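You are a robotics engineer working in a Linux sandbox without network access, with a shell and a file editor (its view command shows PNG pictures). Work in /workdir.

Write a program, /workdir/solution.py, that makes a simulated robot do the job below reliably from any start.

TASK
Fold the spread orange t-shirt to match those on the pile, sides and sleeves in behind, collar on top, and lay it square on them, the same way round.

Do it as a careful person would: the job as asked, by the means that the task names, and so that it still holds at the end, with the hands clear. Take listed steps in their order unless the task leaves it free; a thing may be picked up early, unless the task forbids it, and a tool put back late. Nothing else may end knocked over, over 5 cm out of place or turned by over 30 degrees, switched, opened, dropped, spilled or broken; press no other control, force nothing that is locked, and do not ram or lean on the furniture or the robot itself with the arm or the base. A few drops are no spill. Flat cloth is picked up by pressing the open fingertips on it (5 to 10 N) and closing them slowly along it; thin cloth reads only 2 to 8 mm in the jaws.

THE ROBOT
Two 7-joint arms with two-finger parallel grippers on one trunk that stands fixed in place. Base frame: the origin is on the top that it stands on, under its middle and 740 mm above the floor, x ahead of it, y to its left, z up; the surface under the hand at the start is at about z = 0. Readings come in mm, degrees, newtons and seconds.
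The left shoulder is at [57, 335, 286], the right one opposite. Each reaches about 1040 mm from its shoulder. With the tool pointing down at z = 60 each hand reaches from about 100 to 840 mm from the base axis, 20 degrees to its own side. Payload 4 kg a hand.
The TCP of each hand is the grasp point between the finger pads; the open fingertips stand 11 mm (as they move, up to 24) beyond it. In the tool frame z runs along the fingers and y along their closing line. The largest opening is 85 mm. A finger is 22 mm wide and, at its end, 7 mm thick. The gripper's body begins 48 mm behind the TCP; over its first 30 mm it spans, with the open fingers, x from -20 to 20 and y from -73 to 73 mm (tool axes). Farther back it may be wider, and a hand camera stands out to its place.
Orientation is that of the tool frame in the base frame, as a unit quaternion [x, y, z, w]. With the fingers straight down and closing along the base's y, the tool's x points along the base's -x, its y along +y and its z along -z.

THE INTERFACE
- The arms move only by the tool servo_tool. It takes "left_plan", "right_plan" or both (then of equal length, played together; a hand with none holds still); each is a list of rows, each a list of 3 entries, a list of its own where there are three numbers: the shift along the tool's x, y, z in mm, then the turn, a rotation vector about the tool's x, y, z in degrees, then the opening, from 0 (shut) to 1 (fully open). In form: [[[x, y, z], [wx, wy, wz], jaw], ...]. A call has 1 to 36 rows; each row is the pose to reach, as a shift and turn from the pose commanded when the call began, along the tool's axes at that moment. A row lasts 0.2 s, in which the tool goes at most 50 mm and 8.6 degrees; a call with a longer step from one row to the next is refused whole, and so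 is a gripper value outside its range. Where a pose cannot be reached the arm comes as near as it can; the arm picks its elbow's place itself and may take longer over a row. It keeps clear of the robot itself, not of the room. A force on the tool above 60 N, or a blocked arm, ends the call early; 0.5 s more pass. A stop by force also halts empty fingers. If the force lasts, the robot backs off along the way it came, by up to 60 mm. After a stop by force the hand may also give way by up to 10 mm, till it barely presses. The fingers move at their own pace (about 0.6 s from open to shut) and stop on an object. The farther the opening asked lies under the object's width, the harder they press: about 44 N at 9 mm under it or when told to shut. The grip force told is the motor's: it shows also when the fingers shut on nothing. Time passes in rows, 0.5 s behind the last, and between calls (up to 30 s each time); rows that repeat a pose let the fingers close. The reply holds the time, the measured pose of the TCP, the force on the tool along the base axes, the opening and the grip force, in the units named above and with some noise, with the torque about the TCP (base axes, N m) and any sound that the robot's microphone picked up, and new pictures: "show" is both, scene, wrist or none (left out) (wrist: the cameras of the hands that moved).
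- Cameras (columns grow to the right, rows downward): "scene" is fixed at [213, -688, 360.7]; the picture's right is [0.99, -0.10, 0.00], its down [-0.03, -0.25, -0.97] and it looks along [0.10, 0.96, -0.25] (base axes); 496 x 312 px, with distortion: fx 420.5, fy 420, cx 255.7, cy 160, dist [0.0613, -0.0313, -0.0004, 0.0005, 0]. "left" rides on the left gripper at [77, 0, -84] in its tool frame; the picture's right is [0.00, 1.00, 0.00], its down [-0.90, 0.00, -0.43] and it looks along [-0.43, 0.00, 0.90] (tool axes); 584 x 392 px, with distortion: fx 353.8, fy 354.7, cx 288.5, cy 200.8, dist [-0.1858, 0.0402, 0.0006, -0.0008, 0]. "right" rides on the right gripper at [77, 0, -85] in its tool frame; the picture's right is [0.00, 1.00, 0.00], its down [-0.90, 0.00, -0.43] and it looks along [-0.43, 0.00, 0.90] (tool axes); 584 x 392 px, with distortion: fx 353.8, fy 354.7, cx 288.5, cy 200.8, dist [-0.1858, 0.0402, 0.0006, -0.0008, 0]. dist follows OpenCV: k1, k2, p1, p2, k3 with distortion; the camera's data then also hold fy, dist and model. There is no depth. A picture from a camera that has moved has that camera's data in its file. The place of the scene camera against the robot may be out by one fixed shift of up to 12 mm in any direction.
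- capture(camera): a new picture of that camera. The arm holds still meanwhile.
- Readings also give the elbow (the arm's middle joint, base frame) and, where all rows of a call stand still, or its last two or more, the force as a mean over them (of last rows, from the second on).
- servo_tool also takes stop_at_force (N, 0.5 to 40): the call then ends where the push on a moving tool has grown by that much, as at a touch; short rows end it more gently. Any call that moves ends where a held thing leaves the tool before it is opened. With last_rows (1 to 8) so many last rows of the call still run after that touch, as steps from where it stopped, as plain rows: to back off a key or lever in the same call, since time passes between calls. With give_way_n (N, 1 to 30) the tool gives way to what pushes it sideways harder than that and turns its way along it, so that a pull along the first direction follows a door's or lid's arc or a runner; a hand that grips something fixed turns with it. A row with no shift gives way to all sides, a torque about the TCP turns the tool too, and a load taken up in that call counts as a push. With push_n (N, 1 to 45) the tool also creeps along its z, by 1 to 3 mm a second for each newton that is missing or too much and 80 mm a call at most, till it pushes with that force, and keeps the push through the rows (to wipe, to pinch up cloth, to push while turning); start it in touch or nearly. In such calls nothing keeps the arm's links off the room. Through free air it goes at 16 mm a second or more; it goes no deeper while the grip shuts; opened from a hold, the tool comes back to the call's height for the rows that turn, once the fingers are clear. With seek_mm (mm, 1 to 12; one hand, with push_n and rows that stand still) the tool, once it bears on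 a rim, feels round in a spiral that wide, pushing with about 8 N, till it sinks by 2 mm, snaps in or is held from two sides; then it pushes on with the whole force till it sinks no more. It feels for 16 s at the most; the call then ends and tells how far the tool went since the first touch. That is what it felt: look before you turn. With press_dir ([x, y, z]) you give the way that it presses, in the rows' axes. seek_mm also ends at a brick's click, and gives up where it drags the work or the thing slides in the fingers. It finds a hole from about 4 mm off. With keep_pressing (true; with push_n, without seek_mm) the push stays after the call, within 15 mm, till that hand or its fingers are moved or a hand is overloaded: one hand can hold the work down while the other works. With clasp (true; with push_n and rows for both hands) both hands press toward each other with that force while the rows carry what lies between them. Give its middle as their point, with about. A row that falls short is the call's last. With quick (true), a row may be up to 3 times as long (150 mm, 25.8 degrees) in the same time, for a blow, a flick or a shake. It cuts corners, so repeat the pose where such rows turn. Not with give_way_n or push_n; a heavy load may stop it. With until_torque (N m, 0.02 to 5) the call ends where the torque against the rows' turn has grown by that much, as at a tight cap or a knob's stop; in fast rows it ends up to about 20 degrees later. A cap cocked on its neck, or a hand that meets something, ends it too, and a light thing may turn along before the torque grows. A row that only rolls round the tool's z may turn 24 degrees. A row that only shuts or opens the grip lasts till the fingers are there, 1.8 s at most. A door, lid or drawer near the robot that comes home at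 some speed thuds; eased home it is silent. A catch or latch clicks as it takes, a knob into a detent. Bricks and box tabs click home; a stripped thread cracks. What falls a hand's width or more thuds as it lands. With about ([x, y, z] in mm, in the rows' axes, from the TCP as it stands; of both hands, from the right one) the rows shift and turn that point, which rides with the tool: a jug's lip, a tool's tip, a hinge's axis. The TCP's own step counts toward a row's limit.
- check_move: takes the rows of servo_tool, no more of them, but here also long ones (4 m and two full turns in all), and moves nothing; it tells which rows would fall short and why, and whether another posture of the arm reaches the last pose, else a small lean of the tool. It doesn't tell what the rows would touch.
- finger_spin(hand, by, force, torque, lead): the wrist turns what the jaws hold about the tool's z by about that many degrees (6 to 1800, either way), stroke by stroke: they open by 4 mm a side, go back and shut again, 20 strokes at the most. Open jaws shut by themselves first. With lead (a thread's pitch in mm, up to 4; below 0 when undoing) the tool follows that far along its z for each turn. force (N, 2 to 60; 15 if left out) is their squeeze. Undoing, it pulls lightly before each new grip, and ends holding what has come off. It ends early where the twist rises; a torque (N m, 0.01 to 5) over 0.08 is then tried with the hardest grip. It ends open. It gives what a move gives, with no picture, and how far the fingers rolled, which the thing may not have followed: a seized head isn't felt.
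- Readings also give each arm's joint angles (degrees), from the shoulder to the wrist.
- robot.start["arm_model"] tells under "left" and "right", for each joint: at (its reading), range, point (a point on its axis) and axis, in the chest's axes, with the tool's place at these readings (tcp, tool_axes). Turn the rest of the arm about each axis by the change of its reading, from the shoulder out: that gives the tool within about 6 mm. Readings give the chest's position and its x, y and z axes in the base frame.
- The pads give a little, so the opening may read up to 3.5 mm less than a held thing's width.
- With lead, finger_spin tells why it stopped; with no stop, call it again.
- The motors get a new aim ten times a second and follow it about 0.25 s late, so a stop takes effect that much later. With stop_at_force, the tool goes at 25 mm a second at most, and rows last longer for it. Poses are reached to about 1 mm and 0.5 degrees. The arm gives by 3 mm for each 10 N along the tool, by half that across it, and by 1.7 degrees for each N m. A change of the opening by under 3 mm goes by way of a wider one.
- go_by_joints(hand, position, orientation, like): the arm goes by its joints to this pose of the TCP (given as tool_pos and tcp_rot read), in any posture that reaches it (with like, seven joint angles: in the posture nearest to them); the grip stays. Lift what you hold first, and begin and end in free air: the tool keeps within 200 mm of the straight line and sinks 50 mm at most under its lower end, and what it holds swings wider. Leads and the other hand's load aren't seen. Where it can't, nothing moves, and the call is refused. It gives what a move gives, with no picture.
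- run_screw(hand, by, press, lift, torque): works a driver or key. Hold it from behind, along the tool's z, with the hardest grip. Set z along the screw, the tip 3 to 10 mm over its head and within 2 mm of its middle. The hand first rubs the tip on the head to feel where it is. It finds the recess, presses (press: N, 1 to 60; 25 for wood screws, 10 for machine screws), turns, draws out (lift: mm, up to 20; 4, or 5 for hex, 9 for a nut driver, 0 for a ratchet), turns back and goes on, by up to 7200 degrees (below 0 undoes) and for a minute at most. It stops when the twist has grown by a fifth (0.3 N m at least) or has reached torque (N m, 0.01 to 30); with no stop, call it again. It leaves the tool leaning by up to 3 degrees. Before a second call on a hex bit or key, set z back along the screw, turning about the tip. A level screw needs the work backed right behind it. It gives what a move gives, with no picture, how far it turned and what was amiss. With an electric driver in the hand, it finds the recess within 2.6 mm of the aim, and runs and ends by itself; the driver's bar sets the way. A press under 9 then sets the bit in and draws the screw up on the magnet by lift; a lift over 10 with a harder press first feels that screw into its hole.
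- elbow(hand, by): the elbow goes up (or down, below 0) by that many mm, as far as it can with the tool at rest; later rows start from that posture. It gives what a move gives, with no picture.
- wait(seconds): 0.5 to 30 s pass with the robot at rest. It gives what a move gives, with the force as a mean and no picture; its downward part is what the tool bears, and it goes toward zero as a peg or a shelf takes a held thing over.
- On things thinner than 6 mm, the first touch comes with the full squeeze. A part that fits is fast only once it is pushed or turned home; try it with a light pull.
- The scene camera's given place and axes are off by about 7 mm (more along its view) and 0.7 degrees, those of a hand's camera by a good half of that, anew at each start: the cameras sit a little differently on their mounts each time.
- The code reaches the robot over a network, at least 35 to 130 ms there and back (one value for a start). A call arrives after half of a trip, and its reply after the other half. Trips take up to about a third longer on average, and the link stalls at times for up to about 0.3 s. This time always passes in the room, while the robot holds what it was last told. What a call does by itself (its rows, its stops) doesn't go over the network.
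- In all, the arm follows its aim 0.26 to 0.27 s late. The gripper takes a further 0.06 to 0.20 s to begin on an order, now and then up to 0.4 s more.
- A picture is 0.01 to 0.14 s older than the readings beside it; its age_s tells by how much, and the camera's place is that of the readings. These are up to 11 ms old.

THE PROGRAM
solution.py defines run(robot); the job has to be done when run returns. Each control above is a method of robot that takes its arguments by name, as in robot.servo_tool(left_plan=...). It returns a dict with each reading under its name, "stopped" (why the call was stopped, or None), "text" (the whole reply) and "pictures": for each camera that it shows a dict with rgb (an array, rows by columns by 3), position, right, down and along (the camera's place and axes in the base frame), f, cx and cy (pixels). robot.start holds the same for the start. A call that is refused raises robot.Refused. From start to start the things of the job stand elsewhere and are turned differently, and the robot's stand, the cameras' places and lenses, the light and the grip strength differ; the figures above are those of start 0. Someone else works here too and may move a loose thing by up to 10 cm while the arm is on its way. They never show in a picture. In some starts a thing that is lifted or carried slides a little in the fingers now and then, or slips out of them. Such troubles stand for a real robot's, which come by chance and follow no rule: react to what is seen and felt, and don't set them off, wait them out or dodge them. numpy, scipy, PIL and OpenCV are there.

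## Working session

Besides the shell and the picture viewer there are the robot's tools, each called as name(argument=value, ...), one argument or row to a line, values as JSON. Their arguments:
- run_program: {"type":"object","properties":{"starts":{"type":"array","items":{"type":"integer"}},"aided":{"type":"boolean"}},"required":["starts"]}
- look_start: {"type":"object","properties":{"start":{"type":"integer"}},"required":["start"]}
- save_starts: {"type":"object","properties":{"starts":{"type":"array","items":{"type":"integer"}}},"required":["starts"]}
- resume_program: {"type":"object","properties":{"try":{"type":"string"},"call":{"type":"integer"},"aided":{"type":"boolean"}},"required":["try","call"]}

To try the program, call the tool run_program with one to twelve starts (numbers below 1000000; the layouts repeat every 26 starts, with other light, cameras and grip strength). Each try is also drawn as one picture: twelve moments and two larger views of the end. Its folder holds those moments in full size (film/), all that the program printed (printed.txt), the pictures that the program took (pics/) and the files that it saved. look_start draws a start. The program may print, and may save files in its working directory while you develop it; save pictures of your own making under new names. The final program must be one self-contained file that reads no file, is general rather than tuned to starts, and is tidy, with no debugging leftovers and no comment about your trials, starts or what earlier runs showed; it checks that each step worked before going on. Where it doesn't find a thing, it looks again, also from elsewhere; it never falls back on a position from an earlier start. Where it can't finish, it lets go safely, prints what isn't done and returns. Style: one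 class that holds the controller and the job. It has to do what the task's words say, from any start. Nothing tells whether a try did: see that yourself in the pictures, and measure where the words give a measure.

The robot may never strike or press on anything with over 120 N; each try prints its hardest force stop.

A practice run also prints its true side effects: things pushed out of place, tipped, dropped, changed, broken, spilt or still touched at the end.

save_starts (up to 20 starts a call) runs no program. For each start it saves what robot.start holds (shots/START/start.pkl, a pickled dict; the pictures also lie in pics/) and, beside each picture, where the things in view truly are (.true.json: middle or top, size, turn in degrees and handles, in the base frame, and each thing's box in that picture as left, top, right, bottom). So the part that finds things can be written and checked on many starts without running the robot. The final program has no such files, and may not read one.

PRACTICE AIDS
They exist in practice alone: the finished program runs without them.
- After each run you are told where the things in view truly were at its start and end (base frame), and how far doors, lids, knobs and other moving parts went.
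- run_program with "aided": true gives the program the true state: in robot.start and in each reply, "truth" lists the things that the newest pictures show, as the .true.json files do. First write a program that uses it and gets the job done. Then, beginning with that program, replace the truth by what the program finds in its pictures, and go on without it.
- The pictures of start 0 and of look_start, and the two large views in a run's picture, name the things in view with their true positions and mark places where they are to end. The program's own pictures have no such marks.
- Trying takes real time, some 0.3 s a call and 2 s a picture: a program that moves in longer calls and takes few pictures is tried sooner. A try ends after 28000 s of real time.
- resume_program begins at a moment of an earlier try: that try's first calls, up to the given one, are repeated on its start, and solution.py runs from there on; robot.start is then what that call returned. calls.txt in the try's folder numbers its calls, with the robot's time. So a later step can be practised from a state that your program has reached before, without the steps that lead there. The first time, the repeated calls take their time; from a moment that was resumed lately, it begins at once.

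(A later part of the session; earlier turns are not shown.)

run_program(
  starts=[0,1,2,3,4,5,6,7,8,9,10,11],
  aided=true,
)

```text
start 0: the program ran to its end; ended at 54 s after 21 calls; force stops 0; side effects: none; picture: runs/007_start0/film.png
truly, at the start (base frame, mm): orange t-shirt middle [328.0, -25.0, 2.0]; folded orange t-shirt middle [328.0, 427.0, 31.0], turned 120.0 degrees; marker pack middle [470.0, -375.0, 10.0], turned -180.0 degrees; folded orange t-shirt middle [326.0, 438.0, 10.0], turned 118.0 degrees; mini eraser middle [320.0, -375.0, 10.0], turned 176.0 degrees; brown mailer right inner wall middle [445.0, -471.0, 2.0], turned to 0.0 degrees (shut 90.0, open 0.0); brown mailer right wall top middle [445.0, -505.0, 2.0], turned to 0.0 degrees (shut 90.0, open 0.0)
truly, at the end (base frame, mm): orange t-shirt middle [334.0, -52.0, 5.0]; folded orange t-shirt middle [328.0, 427.0, 31.0], turned 120.0 degrees; folded orange t-shirt middle [326.0, 438.0, 10.0], turned 118.0 degrees
truly, parts that move: brown mailer right inner wall turns from 90 (shut) to 0 (open) degrees: 0 at the start, 0 to 0 on the way, 0 at the end; brown mailer right wall top turns from 90 (shut) to 0 (open) degrees: 0 at the start, 0 to 0 on the way, 0 at the end; brown mailer right back ear turns from 90 (shut) to 0 (open) degrees: 0 at the start, 0 to 0 on the way, 0 at the end; brown mailer right outer wall turns from 90 (shut) to 0 (open) degrees: 0 at the start, 0 to 0 on the way, 0 at the end; brown mailer right front ear turns from 90 (shut) to 0 (open) degrees: -0 at the start, -0 to -0 on the way, -0 at the end
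0 {'jaw': 0.4, 'cuff_at': 16, 'end_lean': 0}
OFF L above right 4 0 [172.0, 178.0, 66.0, -15.0, -6.0, 2.0, 0.0] [53.6, 49.5, -35.6, 89.4, 26.9, 49.9, 68.1] None
[L press] t=10.6 real=39 stop=None
    l [502.4, 173.2, 24.9, 193.6, 0.2, -0.3] F [-0.3, 0.0, 6.9] w 34.7 gf 0.6 [14, 44, -8, 102, 9, 35, -41]
    r [171.9, 179.7, 26.0, -15.4, -5.7, 1.7] F [-0.1, -1.5, 6.7] w 34.7 gf 0.6 [55, 53, -33, 90, 29, 46, 67]
[L shut] t=12.8 real=104 stop=None
    l [506.5, 159.5, 26.4, 193.7, -0.1, 0.1] F [-2.0, 1.5, 7.0] w 2.1 gf 44.0 [16, 44, -8, 99, 9, 37, -42]
    r [168.2, 166.7, 27.0, -15.3, -5.8, 1.9] F [0.6, 1.5, 6.6] w 3.5 gf 44.1 [54, 52, -34, 93, 29, 44, 67]
OFF L end left 4 0 [524.0, 83.0, 38.0, 194.0, 0.0, 0.0, 0.0] [23.9, 47.8, -7.0, 88.9, 7.4, 44.1, -47.6] None
[L end] t=17.5 real=375 stop=None
    l [522.4, 81.7, 33.4, 193.6, -0.2, 0.1] F [-0.6, 0.4, 0.2] w 2.1 gf 43.8 [24, 48, -7, 89, 7, 44, -48]
    r [222.2, -78.4, 35.2, 42.7, 0.0, -0.4] F [0.2, 0.1, 1.1] w 3.2 gf 44.2 [27, 39, -41, 132, 58, 30, 107]
OFF R above right 186 8 [573.0, -123.0, 64.0, -166.0, -0.0, -0.0, 0.0] [8.1, 37.9, -28.6, 67.6, 16.9, 79.1, -13.3] None
OFF R above left 199 2 [280.0, -278.0, 64.0, 43.0, 0.0, 0.0, 0.0] [51.4, 43.9, -34.2, 58.8, 23.1, 83.5, 54.9] None
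OFF R near right 76 3 [573.0, -123.0, 32.0, -166.0, -0.0, -0.0, 0.0] [-7.6, 60.7, -64.8, 78.6, 54.5, 74.4, -43.2] None
OFF R near left 99 1 [280.0, -278.0, 32.0, 43.0, 0.0, 0.0, 0.0] [55.4, 54.5, -31.5, 60.7, 26.8, 71.4, 52.4] None
[R press] t=37.9 real=449 stop=None
    r [569.4, -120.4, 93.4, -163.9, -0.3, 0.3] F [-0.5, 0.3, 0.0] w 34.1 gf 0.1 [-7, 62, -64, 79, 55, 73, -44]
    l [283.5, -243.5, 108.8, 43.4, 0.1, 0.1] F [-0.4, -0.2, 0.1] w 33.8 gf 0.0 [55, 56, -31, 62, 27, 70, 52]
[R shut] t=40.2 real=451 stop=None
    r [565.3, -105.8, 77.1, -166.3, -0.2, -0.0] F [-0.3, 0.2, -0.3] w 0.1 gf 35.3 [-5, 62, -62, 80, 56, 71, -48]
    l [272.7, -232.0, 89.9, 42.7, -0.2, 0.2] F [0.3, 1.1, 0.0] w 0.0 gf 35.2 [55, 55, -31, 67, 28, 65, 51]
[R end] t=45.2 real=472 stop=None
    l [213.4, -26.8, 41.0, -15.7, -0.1, -0.1] F [0.6, -0.7, 0.0] w 0.0 gf 35.5 [38, 44, -41, 116, 47, 38, 85]
    r [551.5, -31.0, 41.3, -166.3, 0.3, -0.2] F [0.4, -0.4, -0.1] w 0.1 gf 35.3 [5, 66, -59, 76, 58, 69, -54]
real 492.7437312602997

start 1: the program ran to its end; ended at 49 s after 21 calls; force stops 0; side effects: none; picture: runs/007_start1/film.png
truly, at the start (base frame, mm): orange t-shirt middle [328.0, -4.0, 2.0]; folded orange t-shirt middle [301.0, 366.0, 31.0], turned 59.0 degrees; marker pack middle [470.0, -425.0, 10.0], turned -180.0 degrees; folded orange t-shirt middle [308.0, 368.0, 10.0], turned 56.0 degrees; mini eraser middle [320.0, -425.0, 10.0], turned 176.0 degrees; brown mailer right inner wall middle [445.0, -521.0, 2.0], turned to 0.0 degrees (shut 90.0, open 0.0); brown mailer right wall top middle [445.0, -555.0, 2.0], turned to 0.0 degrees (shut 90.0, open 0.0)
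truly, at the end (base frame, mm): orange t-shirt middle [329.0, 19.0, 4.0]; folded orange t-shirt middle [301.0, 366.0, 31.0], turned 59.0 degrees; folded orange t-shirt middle [308.0, 368.0, 10.0], turned 56.0 degrees
truly, parts that move: brown mailer right inner wall turns from 90 (shut) to 0 (open) degrees: 0 at the start, 0 to 0 on the way, 0 at the end; brown mailer right wall top turns from 90 (shut) to 0 (open) degrees: 0 at the start, 0 to 0 on the way, 0 at the end
1 {'jaw': 0.28, 'cuff_at': 16, 'end_lean': 0}
[L press] t=9.8 real=45 stop=None
    l [545.4, 154.8, 26.0, 180.3, 0.3, -0.3] F [-0.9, -0.3, 8.4] w 23.9 gf 0.3 [16, 47, -6, 92, 6, 41, -25]
    r [225.6, 234.3, 26.6, -28.7, -3.3, 2.0] F [0.0, -1.3, 6.2] w 24.2 gf 0.6 [54, 59, -35, 74, 32, 55, 58]
[L shut] t=11.7 real=99 stop=None
    l [546.1, 146.0, 26.0, 180.3, -0.1, 0.6] F [0.2, 1.9, 6.3] w 0.0 gf 20.5 [18, 48, -5, 90, 6, 42, -26]
    r [220.8, 226.8, 26.8, -28.9, -3.7, 2.1] F [1.6, 0.5, 6.6] w 1.6 gf 1.4 [54, 59, -35, 77, 32, 54, 57]
OFF L end left 5 0 [543.0, 45.0, 38.0, 180.0, 0.0, 0.0, 0.0] [27.8, 50.9, -4.9, 81.0, 4.9, 48.2, -33.9] None
OFF L end right 5 0 [220.0, -39.0, 38.0, 29.0, 0.0, 0.0, 0.0] [29.8, 41.9, -43.9, 126.8, 55.9, 34.0, 92.9] None
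[L end] t=16.3 real=148 stop=None
    l [541.3, 44.1, 33.0, 179.8, -0.1, -0.1] F [-0.7, 0.7, 0.5] w 0.0 gf 20.3 [28, 51, -5, 81, 5, 48, -34]
    r [219.5, -41.6, 33.8, 29.2, -0.2, -0.3] F [0.0, 0.4, -0.3] w 0.0 gf 20.0 [30, 42, -44, 127, 56, 34, 93]
[R press] t=33.8 real=215 stop=None
    r [546.5, -163.1, 25.8, -179.8, 0.1, 0.2] F [-0.9, -0.3, 7.9] w 24.0 gf 0.0 [13, 48, -9, 92, 10, 41, -27]
    l [226.5, -245.5, 26.0, 28.9, -3.1, -1.7] F [0.0, 1.7, 8.9] w 24.3 gf 1.3 [51, 65, -47, 71, 44, 61, 51]
[R shut] t=35.6 real=264 stop=None
    r [546.6, -154.5, 25.8, -180.1, -0.1, -0.3] F [0.0, -1.3, 7.7] w 0.1 gf 19.8 [15, 48, -9, 91, 10, 42, -28]
    l [222.3, -237.4, 26.5, 29.2, -3.6, -2.4] F [0.6, -0.6, 5.6] w 1.9 gf 4.5 [50, 64, -47, 74, 44, 59, 50]
OFF R end right 5 0 [544.0, -52.0, 42.0, -180.0, 0.0, 0.0, 0.0] [25.3, 50.5, -8.4, 81.5, 8.5, 48.5, -35.9] None
OFF R end left 5 0 [220.0, 30.0, 42.0, -29.0, 0.0, 0.0, 0.0] [22.8, 49.5, -58.0, 125.0, 64.5, 45.3, 84.0] None
[R end] t=40.3 real=371 stop=None
    l [219.4, 31.6, 37.0, -28.9, -0.3, 0.1] F [0.2, -0.5, -0.4] w 1.9 gf 4.5 [23, 50, -58, 125, 64, 45, 84]
    r [541.8, -50.1, 37.1, -179.7, -0.0, 0.1] F [-0.3, 0.6, -0.2] w 0.1 gf 20.0 [25, 50, -8, 82, 8, 48, -36]
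real 403.6546950340271

start 2: the program ran to its end; ended at 49 s after 21 calls; force stops 0; side effects: none; picture: runs/007_start2/film.png
truly, at the start (base frame, mm): orange t-shirt middle [304.0, -64.0, 2.0]; marker pack middle [470.0, -425.0, 10.0], turned -180.0 degrees; mini eraser middle [320.0, -425.0, 10.0], turned 176.0 degrees; folded orange t-shirt middle [305.0, 359.0, 31.0], turned 62.0 degrees; folded orange t-shirt middle [312.0, 361.0, 10.0], turned 59.0 degrees; brown mailer right inner wall middle [445.0, -521.0, 2.0], turned to 0.0 degrees (shut 90.0, open 0.0); brown mailer right wall top middle [445.0, -555.0, 2.0], turned to 0.0 degrees (shut 90.0, open 0.0); magnet pack middle [215.0, -425.0, 9.0], turned -177.0 degrees
truly, at the end (base frame, mm): orange t-shirt middle [306.0, -62.0, 6.0]; folded orange t-shirt middle [305.0, 359.0, 31.0], turned 62.0 degrees; folded orange t-shirt middle [312.0, 361.0, 10.0], turned 59.0 degrees
truly, parts that move: brown mailer right inner wall turns from 90 (shut) to 0 (open) degrees: 0 at the start, 0 to 0 on the way, 0 at the end; brown mailer right wall top turns from 90 (shut) to 0 (open) degrees: 0 at the start, 0 to 0 on the way, 0 at the end; brown mailer right back ear turns from 90 (shut) to 0 (open) degrees: 0 at the start, 0 to 0 on the way, 0 at the end; brown mailer right outer wall turns from 90 (shut) to 0 (open) degrees: 0 at the start, 0 to 0 on the way, 0 at the end; brown mailer right front ear turns from 90 (shut) to 0 (open) degrees: -0 at the start, -0 to -0 on the way, -0 at the end
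2 {'jaw': 0.4, 'cuff_at': 45, 'end_lean': 0}
[L press] t=10.2 real=48 stop=None
    l [509.1, 104.1, 24.9, 184.6, 0.4, -0.4] F [-0.8, -0.9, 8.3] w 34.8 gf 0.5 [32, 46, 9, 95, -11, 39, -22]
    r [207.1, 150.2, 25.3, -24.6, 0.2, 0.4] F [-0.3, -1.8, 7.5] w 34.2 gf 0.9 [50, 53, -39, 94, 42, 48, 48]
[L shut] t=12.4 real=124 stop=None
    l [511.1, 89.8, 26.4, 184.6, -0.1, 0.2] F [0.0, 2.1, 6.7] w 2.3 gf 10.8 [34, 47, 10, 93, -11, 41, -24]
    r [200.7, 136.9, 26.6, -24.2, 0.3, 0.2] F [1.0, 1.4, 6.0] w 4.2 gf 10.8 [50, 52, -39, 97, 43, 47, 47]
OFF L end left 5 0 [514.0, 11.0, 38.0, 184.0, 0.0, 0.0, 0.0] [41.0, 50.5, 10.6, 82.3, -10.8, 48.6, -31.5] None
[L end] t=16.6 real=379 stop=None
    l [512.8, 10.7, 32.6, 184.5, -0.4, 0.2] F [0.8, -0.5, 0.3] w 2.3 gf 10.7 [41, 50, 11, 82, -11, 49, -32]
    r [215.2, -84.5, 35.8, 33.2, -0.3, -0.5] F [0.4, 1.3, 0.4] w 3.8 gf 9.4 [22, 42, -50, 134, 64, 35, 90]
[R press] t=33.7 real=464 stop=None
    r [531.2, -200.2, 25.2, -175.5, 0.1, 0.6] F [-0.8, 0.8, 8.2] w 34.1 gf 0.7 [5, 46, -16, 97, 17, 38, -25]
    l [242.1, -291.8, 25.1, 33.3, -4.8, -3.0] F [-0.2, 1.1, 7.4] w 33.9 gf 0.8 [56, 67, -38, 58, 33, 63, 58]
[R shut] t=35.9 real=503 stop=None
    r [530.8, -185.8, 26.4, -175.3, 0.2, -0.3] F [-0.4, -1.8, 8.8] w 3.4 gf 11.6 [8, 46, -15, 96, 18, 39, -27]
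    l [234.4, -280.5, 26.6, 33.4, -4.7, -3.8] F [0.2, -1.2, 6.7] w 4.3 gf 7.1 [55, 64, -38, 63, 33, 60, 56]
OFF R end left 5 0 [216.0, -60.0, 42.0, -24.0, 0.0, 0.0, 0.0] [37.6, 48.8, -47.0, 110.3, 51.0, 44.9, 90.3] None
[R end] t=40.1 real=562 stop=None
    l [214.5, -57.5, 37.2, -24.5, -0.2, 0.2] F [-0.1, -0.9, 0.3] w 4.3 gf 6.5 [38, 49, -47, 110, 51, 45, 90]
    r [522.2, -104.6, 38.1, -175.8, -0.1, 0.1] F [-0.2, -0.3, -1.0] w 3.4 gf 11.5 [17, 47, -15, 91, 15, 44, -34]
real 589.8699674606323

start 3: the program ran to its end; ended at 66 s after 22 calls; force stops 0; side effects: none; picture: runs/007_start3/film.png
truly, at the start (base frame, mm): orange t-shirt middle [297.0, -73.0, 2.0]; marker pack middle [470.0, -475.0, 10.0], turned -180.0 degrees; brown mailer right inner wall middle [445.0, -571.0, 2.0], turned to 0.0 degrees (shut 90.0, open 0.0); brown mailer right wall top middle [445.0, -605.0, 2.0], turned to 0.0 degrees (shut 90.0, open 0.0); brown mailer right front ear middle [537.0, -647.0, 2.0], turned to -0.0 degrees (shut 90.0, open 0.0); brown mailer right outer wall middle [445.0, -640.0, 2.0], turned to 0.0 degrees (shut 90.0, open 0.0); mini eraser middle [320.0, -475.0, 10.0], turned 176.0 degrees; folded orange t-shirt middle [338.0, 378.0, 31.0], turned 100.0 degrees; brown mailer front wall middle [538.0, -770.0, 2.0], turned to 0.0 degrees (shut 90.0, open 0.0); folded orange t-shirt middle [336.0, 380.0, 10.0], turned 97.0 degrees; brown mailer middle [445.0, -770.0, 2.0], turned 90.0 degrees; magnet pack middle [215.0, -475.0, 9.0], turned -177.0 degrees
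truly, at the end (base frame, mm): orange t-shirt middle [376.0, -182.0, 15.0]; folded orange t-shirt middle [338.0, 378.0, 31.0], turned 100.0 degrees; folded orange t-shirt middle [336.0, 380.0, 10.0], turned 97.0 degrees
truly, parts that move: brown mailer right inner wall turns from 90 (shut) to 0 (open) degrees: 0 at the start, 0 to 0 on the way, 0 at the end; brown mailer right wall top turns from 90 (shut) to 0 (open) degrees: 0 at the start, 0 to 0 on the way, 0 at the end; brown mailer right front ear turns from 90 (shut) to 0 (open) degrees: -0 at the start, -0 to -0 on the way, -0 at the end; brown mailer right outer wall turns from 90 (shut) to 0 (open) degrees: 0 at the start, 0 to 0 on the way, 0 at the end; brown mailer front wall turns from 90 (shut) to 0 (open) degrees: 0 at the start, 0 to 0 on the way, 0 at the end
[home] t=14.7 real=12 stop=None
    r [449.6, -299.9, 300.1, -30.0, 0.1, -0.0] F [0.2, 0.7, 0.7] w 85.2 gf 0.0 [-26, 16, -40, 93, 11, 75, 134]
3 {'jaw': 0.28, 'cuff_at': 16, 'end_lean': 0}
[L press] t=25.3 real=54 stop=None
    l [522.9, 69.7, 26.1, 176.3, 0.1, -0.2] F [-0.7, 1.2, 7.1] w 24.6 gf 0.1 [30, 48, 1, 88, -1, 43, -24]
    r [207.7, 172.3, 26.1, -32.7, -0.1, 0.0] F [0.3, -1.5, 7.0] w 23.6 gf 0.0 [54, 53, -34, 89, 36, 49, 46]
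[L shut] t=27.1 real=108 stop=None
    l [522.6, 60.8, 26.0, 176.7, 0.4, 0.3] F [0.1, 1.6, 7.3] w 0.1 gf 32.3 [31, 49, 2, 87, -1, 44, -26]
    r [202.3, 164.9, 26.4, -32.5, 0.3, 0.0] F [0.8, 0.8, 6.6] w 0.0 gf 34.7 [54, 52, -33, 91, 37, 48, 45]
OFF L end left 5 1 [515.0, -38.0, 38.0, 177.0, 0.0, 0.0, 0.0] [39.6, 53.3, 1.8, 74.8, -2.4, 51.9, -33.9] None
[L end] t=31.9 real=210 stop=None
    l [513.8, -38.9, 33.1, 176.8, -0.4, -0.3] F [-1.3, -0.9, 0.5] w 0.1 gf 31.6 [40, 53, 2, 75, -2, 52, -34]
    r [187.4, -103.1, 36.1, 25.8, -2.4, -4.0] F [0.4, -0.4, 0.4] w 0.0 gf 34.4 [27, 40, -46, 135, 56, 33, 87]
OFF R above right 180 0 [503.0, -244.0, 64.0, -183.0, -0.0, 0.0, 0.0] [-2.5, 24.3, -19.4, 89.0, 8.4, 68.6, -22.0] None
OFF R above left 180 1 [185.0, -304.0, 67.0, 26.0, -14.0, -7.0, 0.0] [55.5, 55.3, -50.8, 44.8, 25.2, 86.0, 65.9] None
OFF R near right 4 0 [503.0, -244.0, 32.0, -183.0, -0.0, 0.0, 0.0] [1.6, 41.9, -14.2, 104.5, 16.4, 35.6, -29.1] None
[R press] t=49.8 real=528 stop=None
    r [504.2, -242.4, 35.1, -183.3, 0.1, 0.1] F [-1.5, 0.1, 8.0] w 23.6 gf 0.8 [2, 42, -14, 104, 16, 35, -29]
    l [183.3, -306.9, 26.1, 25.7, -14.5, -7.3] F [0.5, 0.8, 7.0] w 24.1 gf 0.8 [53, 69, -46, 61, 32, 59, 65]
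[R shut] t=51.6 real=563 stop=None
    r [504.8, -233.0, 34.7, -183.2, -0.1, 0.0] F [-0.1, -0.8, 7.0] w 0.1 gf 33.0 [3, 42, -14, 104, 16, 36, -30]
    l [178.5, -299.5, 26.0, 25.3, -14.2, -7.2] F [1.2, -1.5, 4.3] w 0.0 gf 31.7 [53, 68, -46, 64, 32, 57, 64]
OFF R end left 4 1 [191.0, -33.0, 42.0, -32.0, 0.0, 0.0, 0.0] [35.5, 48.9, -51.8, 116.2, 55.8, 44.9, 90.4] None
[R end] t=56.3 real=611 stop=None
    l [189.5, -31.1, 38.0, -32.5, -0.8, 0.4] F [-0.3, -0.9, -0.5] w 0.0 gf 32.1 [36, 49, -52, 116, 56, 45, 90]
    r [508.9, -134.9, 38.3, -183.7, -0.1, 0.0] F [0.2, 0.3, 0.6] w 0.1 gf 31.7 [15, 45, -13, 96, 14, 41, -39]
real 621.5828590393066

start 4: the program ran to its end; ended at 67 s after 22 calls; force stops 0; side effects: none; picture: runs/007_start4/film.png
truly, at the start (base frame, mm): orange t-shirt middle [296.0, -57.0, 2.0]; marker pack middle [470.0, -475.0, 10.0], turned -180.0 degrees; brown mailer right inner wall middle [445.0, -571.0, 2.0], turned to 0.0 degrees (shut 90.0, open 0.0); mini eraser middle [320.0, -475.0, 10.0], turned 176.0 degrees; brown mailer right wall top middle [445.0, -605.0, 2.0], turned to 0.0 degrees (shut 90.0, open 0.0); brown mailer right front ear middle [537.0, -647.0, 2.0], turned to -0.0 degrees (shut 90.0, open 0.0); folded orange t-shirt middle [311.0, 382.0, 31.0], turned 83.0 degrees; brown mailer right outer wall middle [445.0, -640.0, 2.0], turned to 0.0 degrees (shut 90.0, open 0.0); folded orange t-shirt middle [314.0, 397.0, 10.0], turned 80.0 degrees; brown mailer right back ear middle [354.0, -647.0, 2.0], turned to 0.0 degrees (shut 90.0, open 0.0); magnet pack middle [215.0, -475.0, 9.0], turned -177.0 degrees
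truly, at the end (base frame, mm): orange t-shirt middle [297.0, -61.0, 7.0]; folded orange t-shirt middle [311.0, 382.0, 31.0], turned 83.0 degrees; folded orange t-shirt middle [314.0, 397.0, 10.0], turned 80.0 degrees
truly, parts that move: brown mailer right inner wall turns from 90 (shut) to 0 (open) degrees: 0 at the start, 0 to 0 on the way, 0 at the end; brown mailer right wall top turns from 90 (shut) to 0 (open) degrees: 0 at the start, 0 to 0 on the way, 0 at the end; brown mailer right front ear turns from 90 (shut) to 0 (open) degrees: -0 at the start, -0 to -0 on the way, -0 at the end; brown mailer right outer wall turns from 90 (shut) to 0 (open) degrees: 0 at the start, 0 to 0 on the way, 0 at the end; brown mailer right back ear turns from 90 (shut) to 0 (open) degrees: 0 at the start, 0 to 0 on the way, 0 at the end; brown mailer right lid wing turns from 90 (shut) to 0 (open) degrees: 0 at the start, 0 to 0 on the way, 0 at the end
[home] t=15.2 real=12 stop=None
    r [449.8, -300.4, 300.1, -30.0, -0.1, 0.3] F [-0.1, -0.3, 0.6] w 85.2 gf 0.2 [-27, 16, -41, 93, 11, 75, 135]
4 {'jaw': 0.4, 'cuff_at': 16, 'end_lean': 0}
[L press] t=25.6 real=50 stop=None
    l [514.4, 91.8, 24.9, 178.7, 0.3, -0.2] F [-1.2, -1.2, 6.4] w 33.7 gf 1.1 [32, 47, 8, 93, -9, 40, -19]
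    r [196.4, 180.7, 25.4, -30.3, -1.4, 1.4] F [0.6, -0.7, 7.8] w 34.7 gf 1.1 [55, 53, -33, 89, 34, 47, 49]
[L shut] t=27.8 real=130 stop=None
    l [514.7, 77.3, 26.3, 179.1, 0.1, 0.3] F [-0.7, 0.8, 6.8] w 3.1 gf 39.5 [34, 48, 8, 91, -9, 42, -21]
    r [189.2, 169.3, 26.7, -30.3, -2.0, 1.5] F [1.2, 1.8, 8.1] w 4.0 gf 26.9 [54, 52, -33, 92, 34, 45, 48]
OFF L end left 4 0 [513.0, -3.0, 38.0, 179.0, 0.0, 0.0, 0.0] [40.9, 50.9, 8.7, 80.9, -9.1, 49.1, -28.0] None
[L end] t=33.2 real=483 stop=None
    l [511.9, -1.9, 33.6, 178.6, -0.2, 0.0] F [-0.8, 0.3, 1.4] w 3.1 gf 40.0 [41, 51, 9, 81, -9, 49, -28]
    r [181.6, -80.7, 35.5, 27.9, -0.2, -2.4] F [-0.1, -0.1, 0.3] w 3.7 gf 25.9 [34, 39, -43, 134, 58, 31, 84]
[R press] t=50.1 real=559 stop=None
    r [508.6, -214.5, 25.2, -181.1, 0.1, 0.1] F [-0.9, 0.2, 7.4] w 34.1 gf 1.3 [6, 44, -12, 103, 15, 35, -28]
    l [189.3, -289.1, 26.8, 27.8, -12.5, -6.5] F [0.4, 0.7, 7.9] w 34.1 gf 0.9 [54, 66, -42, 65, 28, 56, 63]
[R shut] t=52.4 real=589 stop=None
    r [510.3, -200.2, 26.3, -181.4, 0.2, -0.3] F [-0.1, -1.4, 7.0] w 3.7 gf 9.6 [8, 44, -12, 102, 15, 36, -30]
    l [181.7, -277.0, 27.6, 27.7, -12.1, -6.9] F [1.4, -1.3, 6.7] w 2.6 gf 4.6 [53, 64, -41, 70, 29, 54, 62]
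[R end] t=57.5 real=646 stop=None
    l [182.2, -26.8, 39.5, -29.9, -0.2, 0.6] F [0.6, -0.2, 0.7] w 1.1 gf 39.5 [39, 46, -47, 118, 52, 41, 89]
    r [508.8, -119.5, 37.9, -181.4, -0.2, 0.1] F [0.1, -1.3, 0.2] w 3.7 gf 9.9 [18, 45, -12, 95, 12, 41, -37]
real 671.1872334480286

start 5: the program ran to its end; ended at 50 s after 19 calls; force stops 1, the hardest at 68 N; side effects: none; picture: runs/007_start5/film.png
truly, at the start (base frame, mm): orange t-shirt middle [269.0, 43.0, 2.0]; marker pack middle [470.0, -325.0, 10.0], turned -180.0 degrees; folded orange t-shirt middle [248.0, 521.0, 31.0], turned 123.0 degrees; mini eraser middle [320.0, -325.0, 10.0], turned 176.0 degrees; folded orange t-shirt middle [245.0, 532.0, 10.0], turned 120.0 degrees; magnet pack middle [215.0, -325.0, 9.0], turned -177.0 degrees; brown mailer right inner wall middle [445.0, -421.0, 2.0], turned to 0.0 degrees (shut 90.0, open 0.0)
truly, at the end (base frame, mm): orange t-shirt middle [278.0, 23.0, 5.0]; folded orange t-shirt middle [248.0, 521.0, 31.0], turned 123.0 degrees; folded orange t-shirt middle [245.0, 532.0, 10.0], turned 120.0 degrees
truly, parts that move: brown mailer right inner wall turns from 90 (shut) to 0 (open) degrees: 0 at the start, 0 to 0 on the way, 0 at the end
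 w 23.8 gf 0.2 [56, 58, -30, 80, 6, 50, 96]
[L shut] t=12.6 real=113 stop=None
    l [411.0, 263.9, 26.1, 202.8, -0.1, 0.1] F [-1.1, 1.9, 7.7] w 0.0 gf 3.0 [-4, 38, -19, 123, 29, 24, -62]
    r [114.1, 211.3, 28.5, -6.2, -22.0, 2.3] F [-0.4, 1.2, 6.9] w 1.7 gf 14.6 [55, 58, -31, 82, 5, 49, 96]
OFF L end right 5 0 [200.0, -8.0, 38.0, 52.0, 0.0, 0.0, 0.0] [44.7, 38.1, -29.7, 123.8, 40.4, 28.1, 126.0] None
[L end] t=17.3 real=235 stop=None
    l [448.6, 170.6, 34.2, 202.8, -0.3, -0.1] F [-0.3, 0.6, 0.8] w 0.0 gf 3.4 [8, 41, -21, 110, 25, 33, -68]
    r [199.6, -10.4, 33.8, 51.8, -0.2, -0.2] F [0.2, 0.1, 1.0] w 1.7 gf 14.2 [45, 38, -30, 124, 40, 28, 126]
OFF R above right 327 85 [529.0, -19.0, 64.0, -157.0, -0.0, -0.0, 0.0] [26.5, 18.5, -20.8, 80.7, -0.5, 85.6, 60.8] stopped in row 11 (right hand): the arm was blocked (hand on the other arm); the commanded pose is now the measured one
OFF R above left 372 15 [284.0, -195.0, 64.0, 52.0, 0.0, 0.0, 0.0] [-24.2, 24.5, -70.5, 102.7, 11.3, 67.2, 72.5] stopped in row 11 (right hand): the arm was blocked (hand on the other arm); the commanded pose is now the measured one
OFF R near right 295 67 [529.0, -19.0, 32.0, -157.0, -0.0, -0.0, 0.0] [23.6, 14.9, -17.2, 96.1, -1.9, 66.3, 50.2] stopped in row 4 (left hand): the force on the tool passed its limit at 68 N (the readings are from after the stop) (hand on the other arm); the commanded pose is now the measured one
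OFF R near left 325 28 [284.0, -195.0, 32.0, 52.0, 0.0, 0.0, 0.0] [-17.6, 38.0, -65.1, 102.1, 10.5, 60.0, 69.1] stopped in row 4 (left hand): the force on the tool passed its limit at 68 N (the readings are from after the stop) (hand on the other arm); the commanded pose is now the measured one
[R press] t=30.9 real=306 stop=None
    r [365.8, -54.4, 264.5, -91.5, -3.7, 4.6] F [-1.1, -3.5, -0.9] w 23.5 gf 0.0 [25, 18, -17, 95, -1, 68, 48]
    l [349.9, 63.8, 200.1, 62.9, -13.5, -16.5] F [1.0, 3.0, 0.4] w 23.5 gf 0.0 [-15, 36, -64, 104, 13, 57, 67]
[R shut] t=33.6 real=310 stop=None
    r [361.5, -44.0, 242.9, -157.4, 0.1, -0.3] F [-0.4, -0.6, 0.0] w 0.0 gf 34.3 [40, 18, -4, 97, 2, 65, -22]
    l [338.7, 67.6, 181.1, 51.5, 0.3, 0.5] F [0.5, 0.4, -1.1] w 0.0 gf 34.8 [5, 29, -55, 108, 28, 58, 56]
[R end] t=42.5 real=345 stop=None
    l [184.7, 29.2, 40.5, -6.3, -0.2, 0.4] F [0.9, 0.1, 0.1] w 0.0 gf 34.5 [65, 32, -2, 128, 3, 21, 116]
    r [486.2, 82.1, 40.3, -157.3, 0.1, -0.3] F [0.0, -1.1, -0.1] w 0.0 gf 34.1 [43, 54, -2, 72, 2, 54, -23]
real 381.4122631549835

start 6: the program ran to its end; ended at 69 s after 21 calls; force stops 0; side effects: none; picture: runs/007_start6/film.png
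truly, at the start (base frame, mm): orange t-shirt middle [307.0, 58.0, 2.0]; folded orange t-shirt middle [247.0, 517.0, 31.0], turned 80.0 degrees; folded orange t-shirt middle [250.0, 529.0, 10.0], turned 77.0 degrees; mini eraser middle [320.0, -325.0, 10.0], turned 176.0 degrees; marker pack middle [470.0, -325.0, 10.0], turned -180.0 degrees
truly, at the end (base frame, mm): orange t-shirt middle [308.0, 61.0, 6.0]; folded orange t-shirt middle [247.0, 517.0, 31.0], turned 80.0 degrees; folded orange t-shirt middle [250.0, 529.0, 10.0], turned 77.0 degrees
truly, parts that move: brown mailer right inner wall turns from 90 (shut) to 0 (open) degrees: 0 at the start, 0 to 0 on the way, 0 at the end; brown mailer right wall top turns from 90 (shut) to 0 (open) degrees: 0 at the start, 0 to 0 on the way, 0 at the end; brown mailer right back ear turns from 90 (shut) to 0 (open) degrees: 0 at the start, 0 to 0 on the way, 0 at the end; brown mailer right outer wall turns from 90 (shut) to 0 (open) degrees: 0 at the start, 0 to 0 on the way, 0 at the end; brown mailer right front ear turns from 90 (shut) to 0 (open) degrees: -0 at the start, -0 to -0 on the way, -0 at the end
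[home] t=14.9 real=12 stop=None
    l [450.1, 300.2, 300.5, 29.9, -0.2, 0.2] F [0.1, 0.8, 0.5] w 85.6 gf 0.0 [-27, 17, -41, 93, 11, 75, 134]
6 {'jaw': 0.4, 'cuff_at': 16, 'end_lean': 35}
[L press] t=23.7 real=49 stop=None
    l [480.7, 257.0, 24.9, 193.4, 0.2, -0.1] F [-0.6, -0.5, 8.4] w 34.6 gf 1.2 [11, 40, 2, 110, -2, 29, -21]
    r [154.0, 261.4, 27.2, -15.2, -17.4, 5.0] F [0.1, -1.5, 6.4] w 34.9 gf 0.7 [66, 57, -12, 72, -10, 52, 99]
[L shut] t=25.9 real=112 stop=None
    l [485.3, 243.4, 26.5, 193.9, -0.0, 0.1] F [-1.8, 0.6, 7.6] w 4.4 gf 6.4 [13, 40, 2, 109, -3, 31, -23]
    r [149.7, 248.4, 28.2, -15.4, -17.3, 4.8] F [1.2, 1.7, 7.4] w 4.6 gf 5.1 [65, 56, -12, 76, -10, 50, 99]
OFF L end left 4 0 [506.0, 154.0, 33.0, 194.0, -8.0, 34.0, 0.0] [44.6, 60.9, 18.0, 72.6, 8.4, 73.6, -49.8] None
OFF L end right 5 0 [212.0, -2.0, 33.0, 43.0, -24.0, 26.0, 0.0] [0.0, 59.0, -52.1, 127.0, 30.7, 14.8, 156.3] None
[L end] t=30.5 real=311 stop=None
    l [504.8, 153.3, 29.0, 193.6, -7.9, 33.9] F [-0.7, -0.4, 0.8] w 4.4 gf 5.9 [45, 61, 18, 73, 8, 74, -50]
    r [211.4, -4.4, 29.1, 42.1, -24.1, 26.0] F [0.7, -0.1, 0.5] w 4.2 gf 4.3 [0, 59, -52, 127, 31, 15, 156]
OFF R above right 180 0 [552.0, -39.0, 64.0, -166.0, -0.0, -0.0, 0.0] [17.2, 41.5, -28.1, 61.9, 18.2, 80.5, -28.7] None
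OFF R above left 182 1 [259.0, -194.0, 64.0, 43.0, 0.0, 0.0, 0.0] [94.4, 41.3, 53.3, 70.9, -32.1, 82.8, 92.3] None
[R press] t=52.3 real=406 stop=None
    r [552.0, -39.0, 25.2, -166.2, 0.1, 0.1] F [-1.8, 0.1, 6.2] w 34.6 gf 0.0 [18, 55, -23, 78, 24, 51, -34]
    l [261.0, -193.5, 25.2, 42.6, 0.0, -0.1] F [0.3, 0.8, 7.1] w 34.1 gf 1.3 [92, 58, 44, 82, -44, 58, 100]
[R shut] t=54.5 real=452 stop=None
    r [549.3, -24.7, 26.2, -166.7, -0.1, -0.2] F [-0.6, -2.6, 8.1] w 3.0 gf 20.5 [20, 56, -23, 76, 24, 53, -35]
    l [252.2, -183.0, 26.4, 42.7, -0.2, -0.4] F [-0.4, -0.7, 5.4] w 5.7 gf 3.7 [93, 56, 44, 86, -44, 56, 101]
OFF R end right 5 0 [526.0, 65.0, 38.0, -166.0, 10.0, -32.0, 0.0] [51.3, 73.6, -7.4, 38.1, 33.0, 91.1, -47.0] None
[R end] t=59.7 real=541 stop=None
    l [198.6, 68.1, 37.0, -15.3, -23.8, -25.7] F [-0.3, -0.7, 0.4] w 3.6 gf 20.8 [-4, 51, -43, 135, -10, 12, 176]
    r [524.6, 66.2, 33.7, -166.2, 9.9, -31.9] F [-0.4, 0.4, -0.3] w 3.0 gf 20.9 [51, 74, -7, 38, 33, 91, -47]
real 569.4092888832092

start 7: the program ran to its end; ended at 49 s after 20 calls; force stops 1, the hardest at 60 N; side effects: none; picture: runs/007_start7/film.png
truly, at the start (base frame, mm): orange t-shirt middle [278.0, 56.0, 2.0]; folded orange t-shirt middle [357.0, 452.0, 31.0], turned 67.0 degrees; marker pack middle [470.0, -325.0, 10.0], turned -180.0 degrees; folded orange t-shirt middle [363.0, 454.0, 10.0], turned 65.0 degrees; mini eraser middle [320.0, -325.0, 10.0], turned 176.0 degrees; brown mailer right inner wall middle [445.0, -421.0, 2.0], turned to 0.0 degrees (shut 90.0, open 0.0); brown mailer right wall top middle [445.0, -455.0, 2.0], turned to 0.0 degrees (shut 90.0, open 0.0)
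truly, at the end (base frame, mm): orange t-shirt middle [269.0, 78.0, 5.0]; folded orange t-shirt middle [357.0, 452.0, 31.0], turned 67.0 degrees; folded orange t-shirt middle [363.0, 454.0, 10.0], turned 65.0 degrees
truly, parts that move: brown mailer right inner wall turns from 90 (shut) to 0 (open) degrees: 0 at the start, 0 to 0 on the way, 0 at the end; brown mailer right wall top turns from 90 (shut) to 0 (open) degrees: 0 at the start, 0 to 0 on the way, 0 at the end; brown mailer right back ear turns from 90 (shut) to 0 (open) degrees: 0 at the start, 0 to 0 on the way, 0 at the end; brown mailer right outer wall turns from 90 (shut) to 0 (open) degrees: 0 at the start, 0 to 0 on the way, 0 at the end; brown mailer right front ear turns from 90 (shut) to 0 (open) degrees: -0 at the start, -0 to -0 on the way, -0 at the end
 left 161 36 [476.0, 150.0, 33.0, 196.0, -10.0, 34.0, 0.0] [-6.7, 24.8, -22.9, 110.2, 12.6, 47.5, -38.6] stopped in row 1 (right hand): the arm was blocked (hand on the other arm); the commanded pose is now the measured one
OFF L end right 323 61 [193.0, -16.0, 34.0, 45.0, -24.0, 24.0, 0.0] [54.9, 47.7, -37.5, 66.7, 3.5, 70.6, 84.0] stopped in row 1 (right hand): the arm was blocked (hand on the other arm); the commanded pose is now the measured one
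[L end] t=12.0 real=17 stop=stopped in row 1 (right hand): the arm was blocked (hand on the other arm); the commanded pose is now the measured one
    l [443.6, 258.4, 148.2, 195.7, -0.1, -0.1] F [0.1, -0.5, 0.1] w 0.0 gf 22.4 [-7, 25, -23, 110, 13, 48, -39]
    r [113.9, 246.8, 204.7, -13.0, -23.0, 4.7] F [-0.3, 0.7, 0.2] w 0.0 gf 22.6 [55, 48, -38, 67, 4, 71, 84]
OFF R above right 322 86 [529.0, -35.0, 64.0, -164.0, -0.0, -0.0, 0.0] [16.1, 22.1, -35.4, 79.1, 6.9, 89.9, 51.0] stopped in row 13 (right hand): the force on the tool passed its limit at 60 N (the readings are from after the stop); the commanded pose is now the measured one
OFF R above left 364 16 [246.0, -202.0, 64.0, 45.0, 0.0, 0.0, 0.0] [-20.4, 24.5, -72.2, 104.0, 12.4, 67.4, 69.1] stopped in row 13 (right hand): the force on the tool passed its limit at 60 N (the readings are from after the stop); the commanded pose is now the measured one
OFF R near right 6 1 [529.0, -35.0, 32.0, -164.0, -0.0, -0.0, 0.0] [28.9, 50.9, -5.4, 82.1, 6.2, 48.6, -20.7] None
OFF R near left 7 1 [246.0, -202.0, 32.0, 45.0, 0.0, 0.0, 0.0] [50.7, 58.7, -39.2, 79.3, 41.0, 57.4, 35.5] None
[R press] t=29.2 real=86 stop=None
    r [527.2, -40.3, 26.0, -164.0, -0.5, -0.6] F [-1.1, -0.1, 7.4] w 23.9 gf 0.7 [29, 51, -6, 82, 6, 48, -20]
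    l [248.7, -197.3, 26.4, 45.2, 0.8, 0.6] F [-0.5, 1.3, 7.0] w 24.0 gf 0.1 [51, 59, -39, 80, 41, 57, 35]
[R shut] t=31.0 real=138 stop=None
    r [525.8, -30.6, 25.8, -163.8, 0.1, -0.1] F [-0.8, -1.5, 8.1] w 0.0 gf 22.1 [30, 51, -6, 83, 6, 46, -21]
    l [242.1, -191.3, 26.4, 45.2, 0.0, -0.1] F [0.7, -0.9, 7.1] w 1.9 gf 28.0 [50, 58, -39, 82, 41, 55, 34]
OFF R end right 6 0 [495.0, 83.0, 37.0, -164.0, 10.0, -34.0, 0.0] [52.5, 75.8, -16.2, 35.6, 40.3, 96.6, -49.1] None
[R end] t=39.1 real=347 stop=None
    l [175.4, 70.5, 39.7, -12.6, -26.0, -21.6] F [0.5, 0.0, -0.3] w 1.0 gf 27.8 [-4, 54, -51, 135, 25, 16, 132]
    r [492.7, 83.1, 31.9, -163.8, 9.7, -34.0] F [-0.5, 0.6, 0.3] w 0.0 gf 22.8 [52, 76, -16, 36, 40, 97, -49]
real 443.89762139320374

start 8: the program ran to its end; ended at 52 s after 21 calls; force stops 0; side effects: none; picture: runs/007_start8/film.png
truly, at the start (base frame, mm): orange t-shirt middle [286.0, -64.0, 2.0]; marker pack middle [470.0, -475.0, 10.0], turned -180.0 degrees; mini eraser middle [320.0, -475.0, 10.0], turned 176.0 degrees; folded orange t-shirt middle [378.0, 298.0, 31.0], turned 109.0 degrees; folded orange t-shirt middle [375.0, 303.0, 10.0], turned 106.0 degrees; brown mailer right inner wall middle [445.0, -571.0, 2.0], turned to 0.0 degrees (shut 90.0, open 0.0); magnet pack middle [215.0, -475.0, 9.0], turned -177.0 degrees; brown mailer right wall top middle [445.0, -605.0, 2.0], turned to 0.0 degrees (shut 90.0, open 0.0)
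truly, at the end (base frame, mm): orange t-shirt middle [288.0, -65.0, 6.0]; folded orange t-shirt middle [378.0, 298.0, 31.0], turned 109.0 degrees; folded orange t-shirt middle [375.0, 303.0, 10.0], turned 106.0 degrees
truly, parts that move: brown mailer right inner wall turns from 90 (shut) to 0 (open) degrees: 0 at the start, 0 to 0 on the way, 0 at the end; brown mailer right wall top turns from 90 (shut) to 0 (open) degrees: 0 at the start, 0 to 0 on the way, 0 at the end; brown mailer right back ear turns from 90 (shut) to 0 (open) degrees: 0 at the start, 0 to 0 on the way, 0 at the end; brown mailer right lid wing turns from 90 (shut) to 0 (open) degrees: 0 at the start, 0 to 0 on the way, 0 at the end; brown mailer right outer wall turns from 90 (shut) to 0 (open) degrees: 0 at the start, 0 to 0 on the way, 0 at the end; brown mailer right front ear turns from 90 (shut) to 0 (open) degrees: -0 at the start, -0 to -0 on the way, -0 at the end
8 {'jaw': 0.4, 'cuff_at': 45, 'end_lean': 35}
[L press] t=10.4 real=29 stop=None
    l [458.8, 135.7, 25.1, 193.6, 0.7, -0.3] F [-0.6, 1.0, 8.1] w 34.5 gf 1.2 [35, 41, 13, 108, -16, 32, -25]
    r [155.5, 131.3, 25.4, -15.1, 0.1, 0.2] F [0.6, -1.4, 7.5] w 34.3 gf 1.5 [52, 53, -44, 100, 48, 47, 46]
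[L shut] t=12.6 real=90 stop=None
    l [463.3, 121.3, 26.4, 194.0, -0.1, 0.2] F [-0.1, 2.2, 7.6] w 4.9 gf 10.3 [36, 42, 14, 105, -16, 35, -27]
    r [151.4, 118.1, 26.4, -15.1, 0.0, 0.3] F [-0.6, 2.2, 6.4] w 3.4 gf 36.0 [51, 51, -43, 103, 49, 46, 45]
OFF L end left 4 0 [484.0, 31.0, 33.0, 194.0, -8.0, 34.0, 0.0] [54.9, 69.4, 25.6, 53.0, -3.5, 89.0, -51.8] None
[L end] t=17.0 real=342 stop=None
    l [483.2, 30.5, 29.5, 193.7, -8.1, 34.0] F [0.6, 0.2, -0.4] w 4.7 gf 9.1 [55, 69, 26, 53, -4, 89, -52]
    r [211.4, -108.8, 31.8, 42.5, -23.8, 25.5] F [0.3, 0.6, -0.7] w 3.4 gf 35.4 [-26, 74, -72, 135, 66, 36, 132]
OFF R above right 179 0 [532.0, -161.0, 64.0, -166.0, -0.0, -0.0, 0.0] [-12.8, 43.3, -63.5, 78.0, 38.1, 81.6, -35.3] None
OFF R above left 182 1 [262.0, -297.0, 65.0, 43.0, -1.0, -1.0, 0.0] [61.5, 53.3, -29.9, 38.3, 21.6, 91.6, 56.9] None
[R press] t=35.8 real=444 stop=None
    r [533.9, -162.5, 25.3, -165.9, 0.3, 0.4] F [-1.8, -0.3, 7.7] w 34.4 gf 1.2 [-9, 59, -51, 94, 54, 55, -47]
    l [263.3, -298.3, 25.4, 43.1, -1.5, -1.9] F [-0.2, 1.3, 7.1] w 34.2 gf 1.3 [61, 66, -27, 54, 25, 64, 53]
[R shut] t=38.0 real=490 stop=None
    r [530.9, -147.8, 26.0, -166.6, 0.3, -0.4] F [-0.4, -2.1, 7.4] w 2.8 gf 36.4 [-7, 58, -50, 93, 53, 56, -49]
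    l [253.7, -288.0, 26.4, 43.0, -1.0, -1.5] F [-0.4, -0.8, 5.8] w 4.8 gf 9.4 [61, 64, -27, 58, 26, 62, 51]
OFF R end left 4 1 [202.0, -61.0, 37.0, -15.0, -10.0, -34.0, 0.0] [31.6, 44.5, -22.3, 135.3, 46.0, -21.5, 103.4] None
[R end] t=42.3 real=574 stop=None
    l [201.5, -59.3, 33.8, -15.2, -10.6, -33.7] F [-0.1, -0.7, -0.2] w 4.1 gf 8.3 [32, 44, -22, 135, 46, -22, 103]
    r [505.4, -56.0, 35.1, -165.8, 7.8, -33.7] F [-0.6, 0.2, -0.1] w 2.2 gf 35.6 [31, 66, -35, 70, 56, 87, -64]
real 603.9131207466125

start 9: the program ran to its end; ended at 53 s after 21 calls; force stops 0; side effects: none; picture: runs/007_start9/film.png
truly, at the start (base frame, mm): orange t-shirt middle [284.0, 35.0, 2.0]; marker pack middle [470.0, -375.0, 10.0], turned -180.0 degrees; folded orange t-shirt middle [383.0, 459.0, 31.0], turned 123.0 degrees; mini eraser middle [320.0, -375.0, 10.0], turned 176.0 degrees; folded orange t-shirt middle [381.0, 470.0, 10.0], turned 121.0 degrees; magnet pack middle [215.0, -375.0, 9.0], turned -177.0 degrees; brown mailer right inner wall middle [445.0, -471.0, 2.0], turned to 0.0 degrees (shut 90.0, open 0.0)
truly, at the end (base frame, mm): orange t-shirt middle [286.0, 36.0, 7.0]; folded orange t-shirt middle [383.0, 459.0, 31.0], turned 123.0 degrees; folded orange t-shirt middle [381.0, 470.0, 10.0], turned 121.0 degrees
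truly, parts that move: brown mailer right inner wall turns from 90 (shut) to 0 (open) degrees: 0 at the start, 0 to 0 on the way, 0 at the end; brown mailer right wall top turns from 90 (shut) to 0 (open) degrees: 0 at the start, 0 to 0 on the way, 0 at the end; brown mailer right outer wall turns from 90 (shut) to 0 (open) degrees: 0 at the start, 0 to 0 on the way, 0 at the end; brown mailer right front ear turns from 90 (shut) to 0 (open) degrees: -0 at the start, -0 to -0 on the way, -0 at the end
9 {'jaw': 0.28, 'cuff_at': 16, 'end_lean': 35}
[L press] t=9.5 real=25 stop=None
    l [455.6, 239.7, 25.8, 193.4, 0.4, -0.2] F [-0.3, 0.5, 6.4] w 23.9 gf 0.5 [4, 39, -11, 114, 15, 27, -40]
    r [131.2, 242.1, 28.3, -15.4, -18.8, 5.3] F [0.6, -0.5, 8.0] w 23.4 gf 0.3 [54, 60, -36, 78, 15, 48, 80]
[L shut] t=11.3 real=70 stop=None
    l [458.4, 230.1, 26.1, 193.7, -0.1, 0.1] F [-1.0, 1.8, 8.0] w 0.2 gf 0.2 [6, 40, -11, 113, 15, 29, -41]
    r [127.8, 233.0, 28.1, -15.3, -19.5, 5.5] F [0.2, 0.8, 7.1] w 1.9 gf 7.6 [53, 60, -37, 80, 15, 47, 81]
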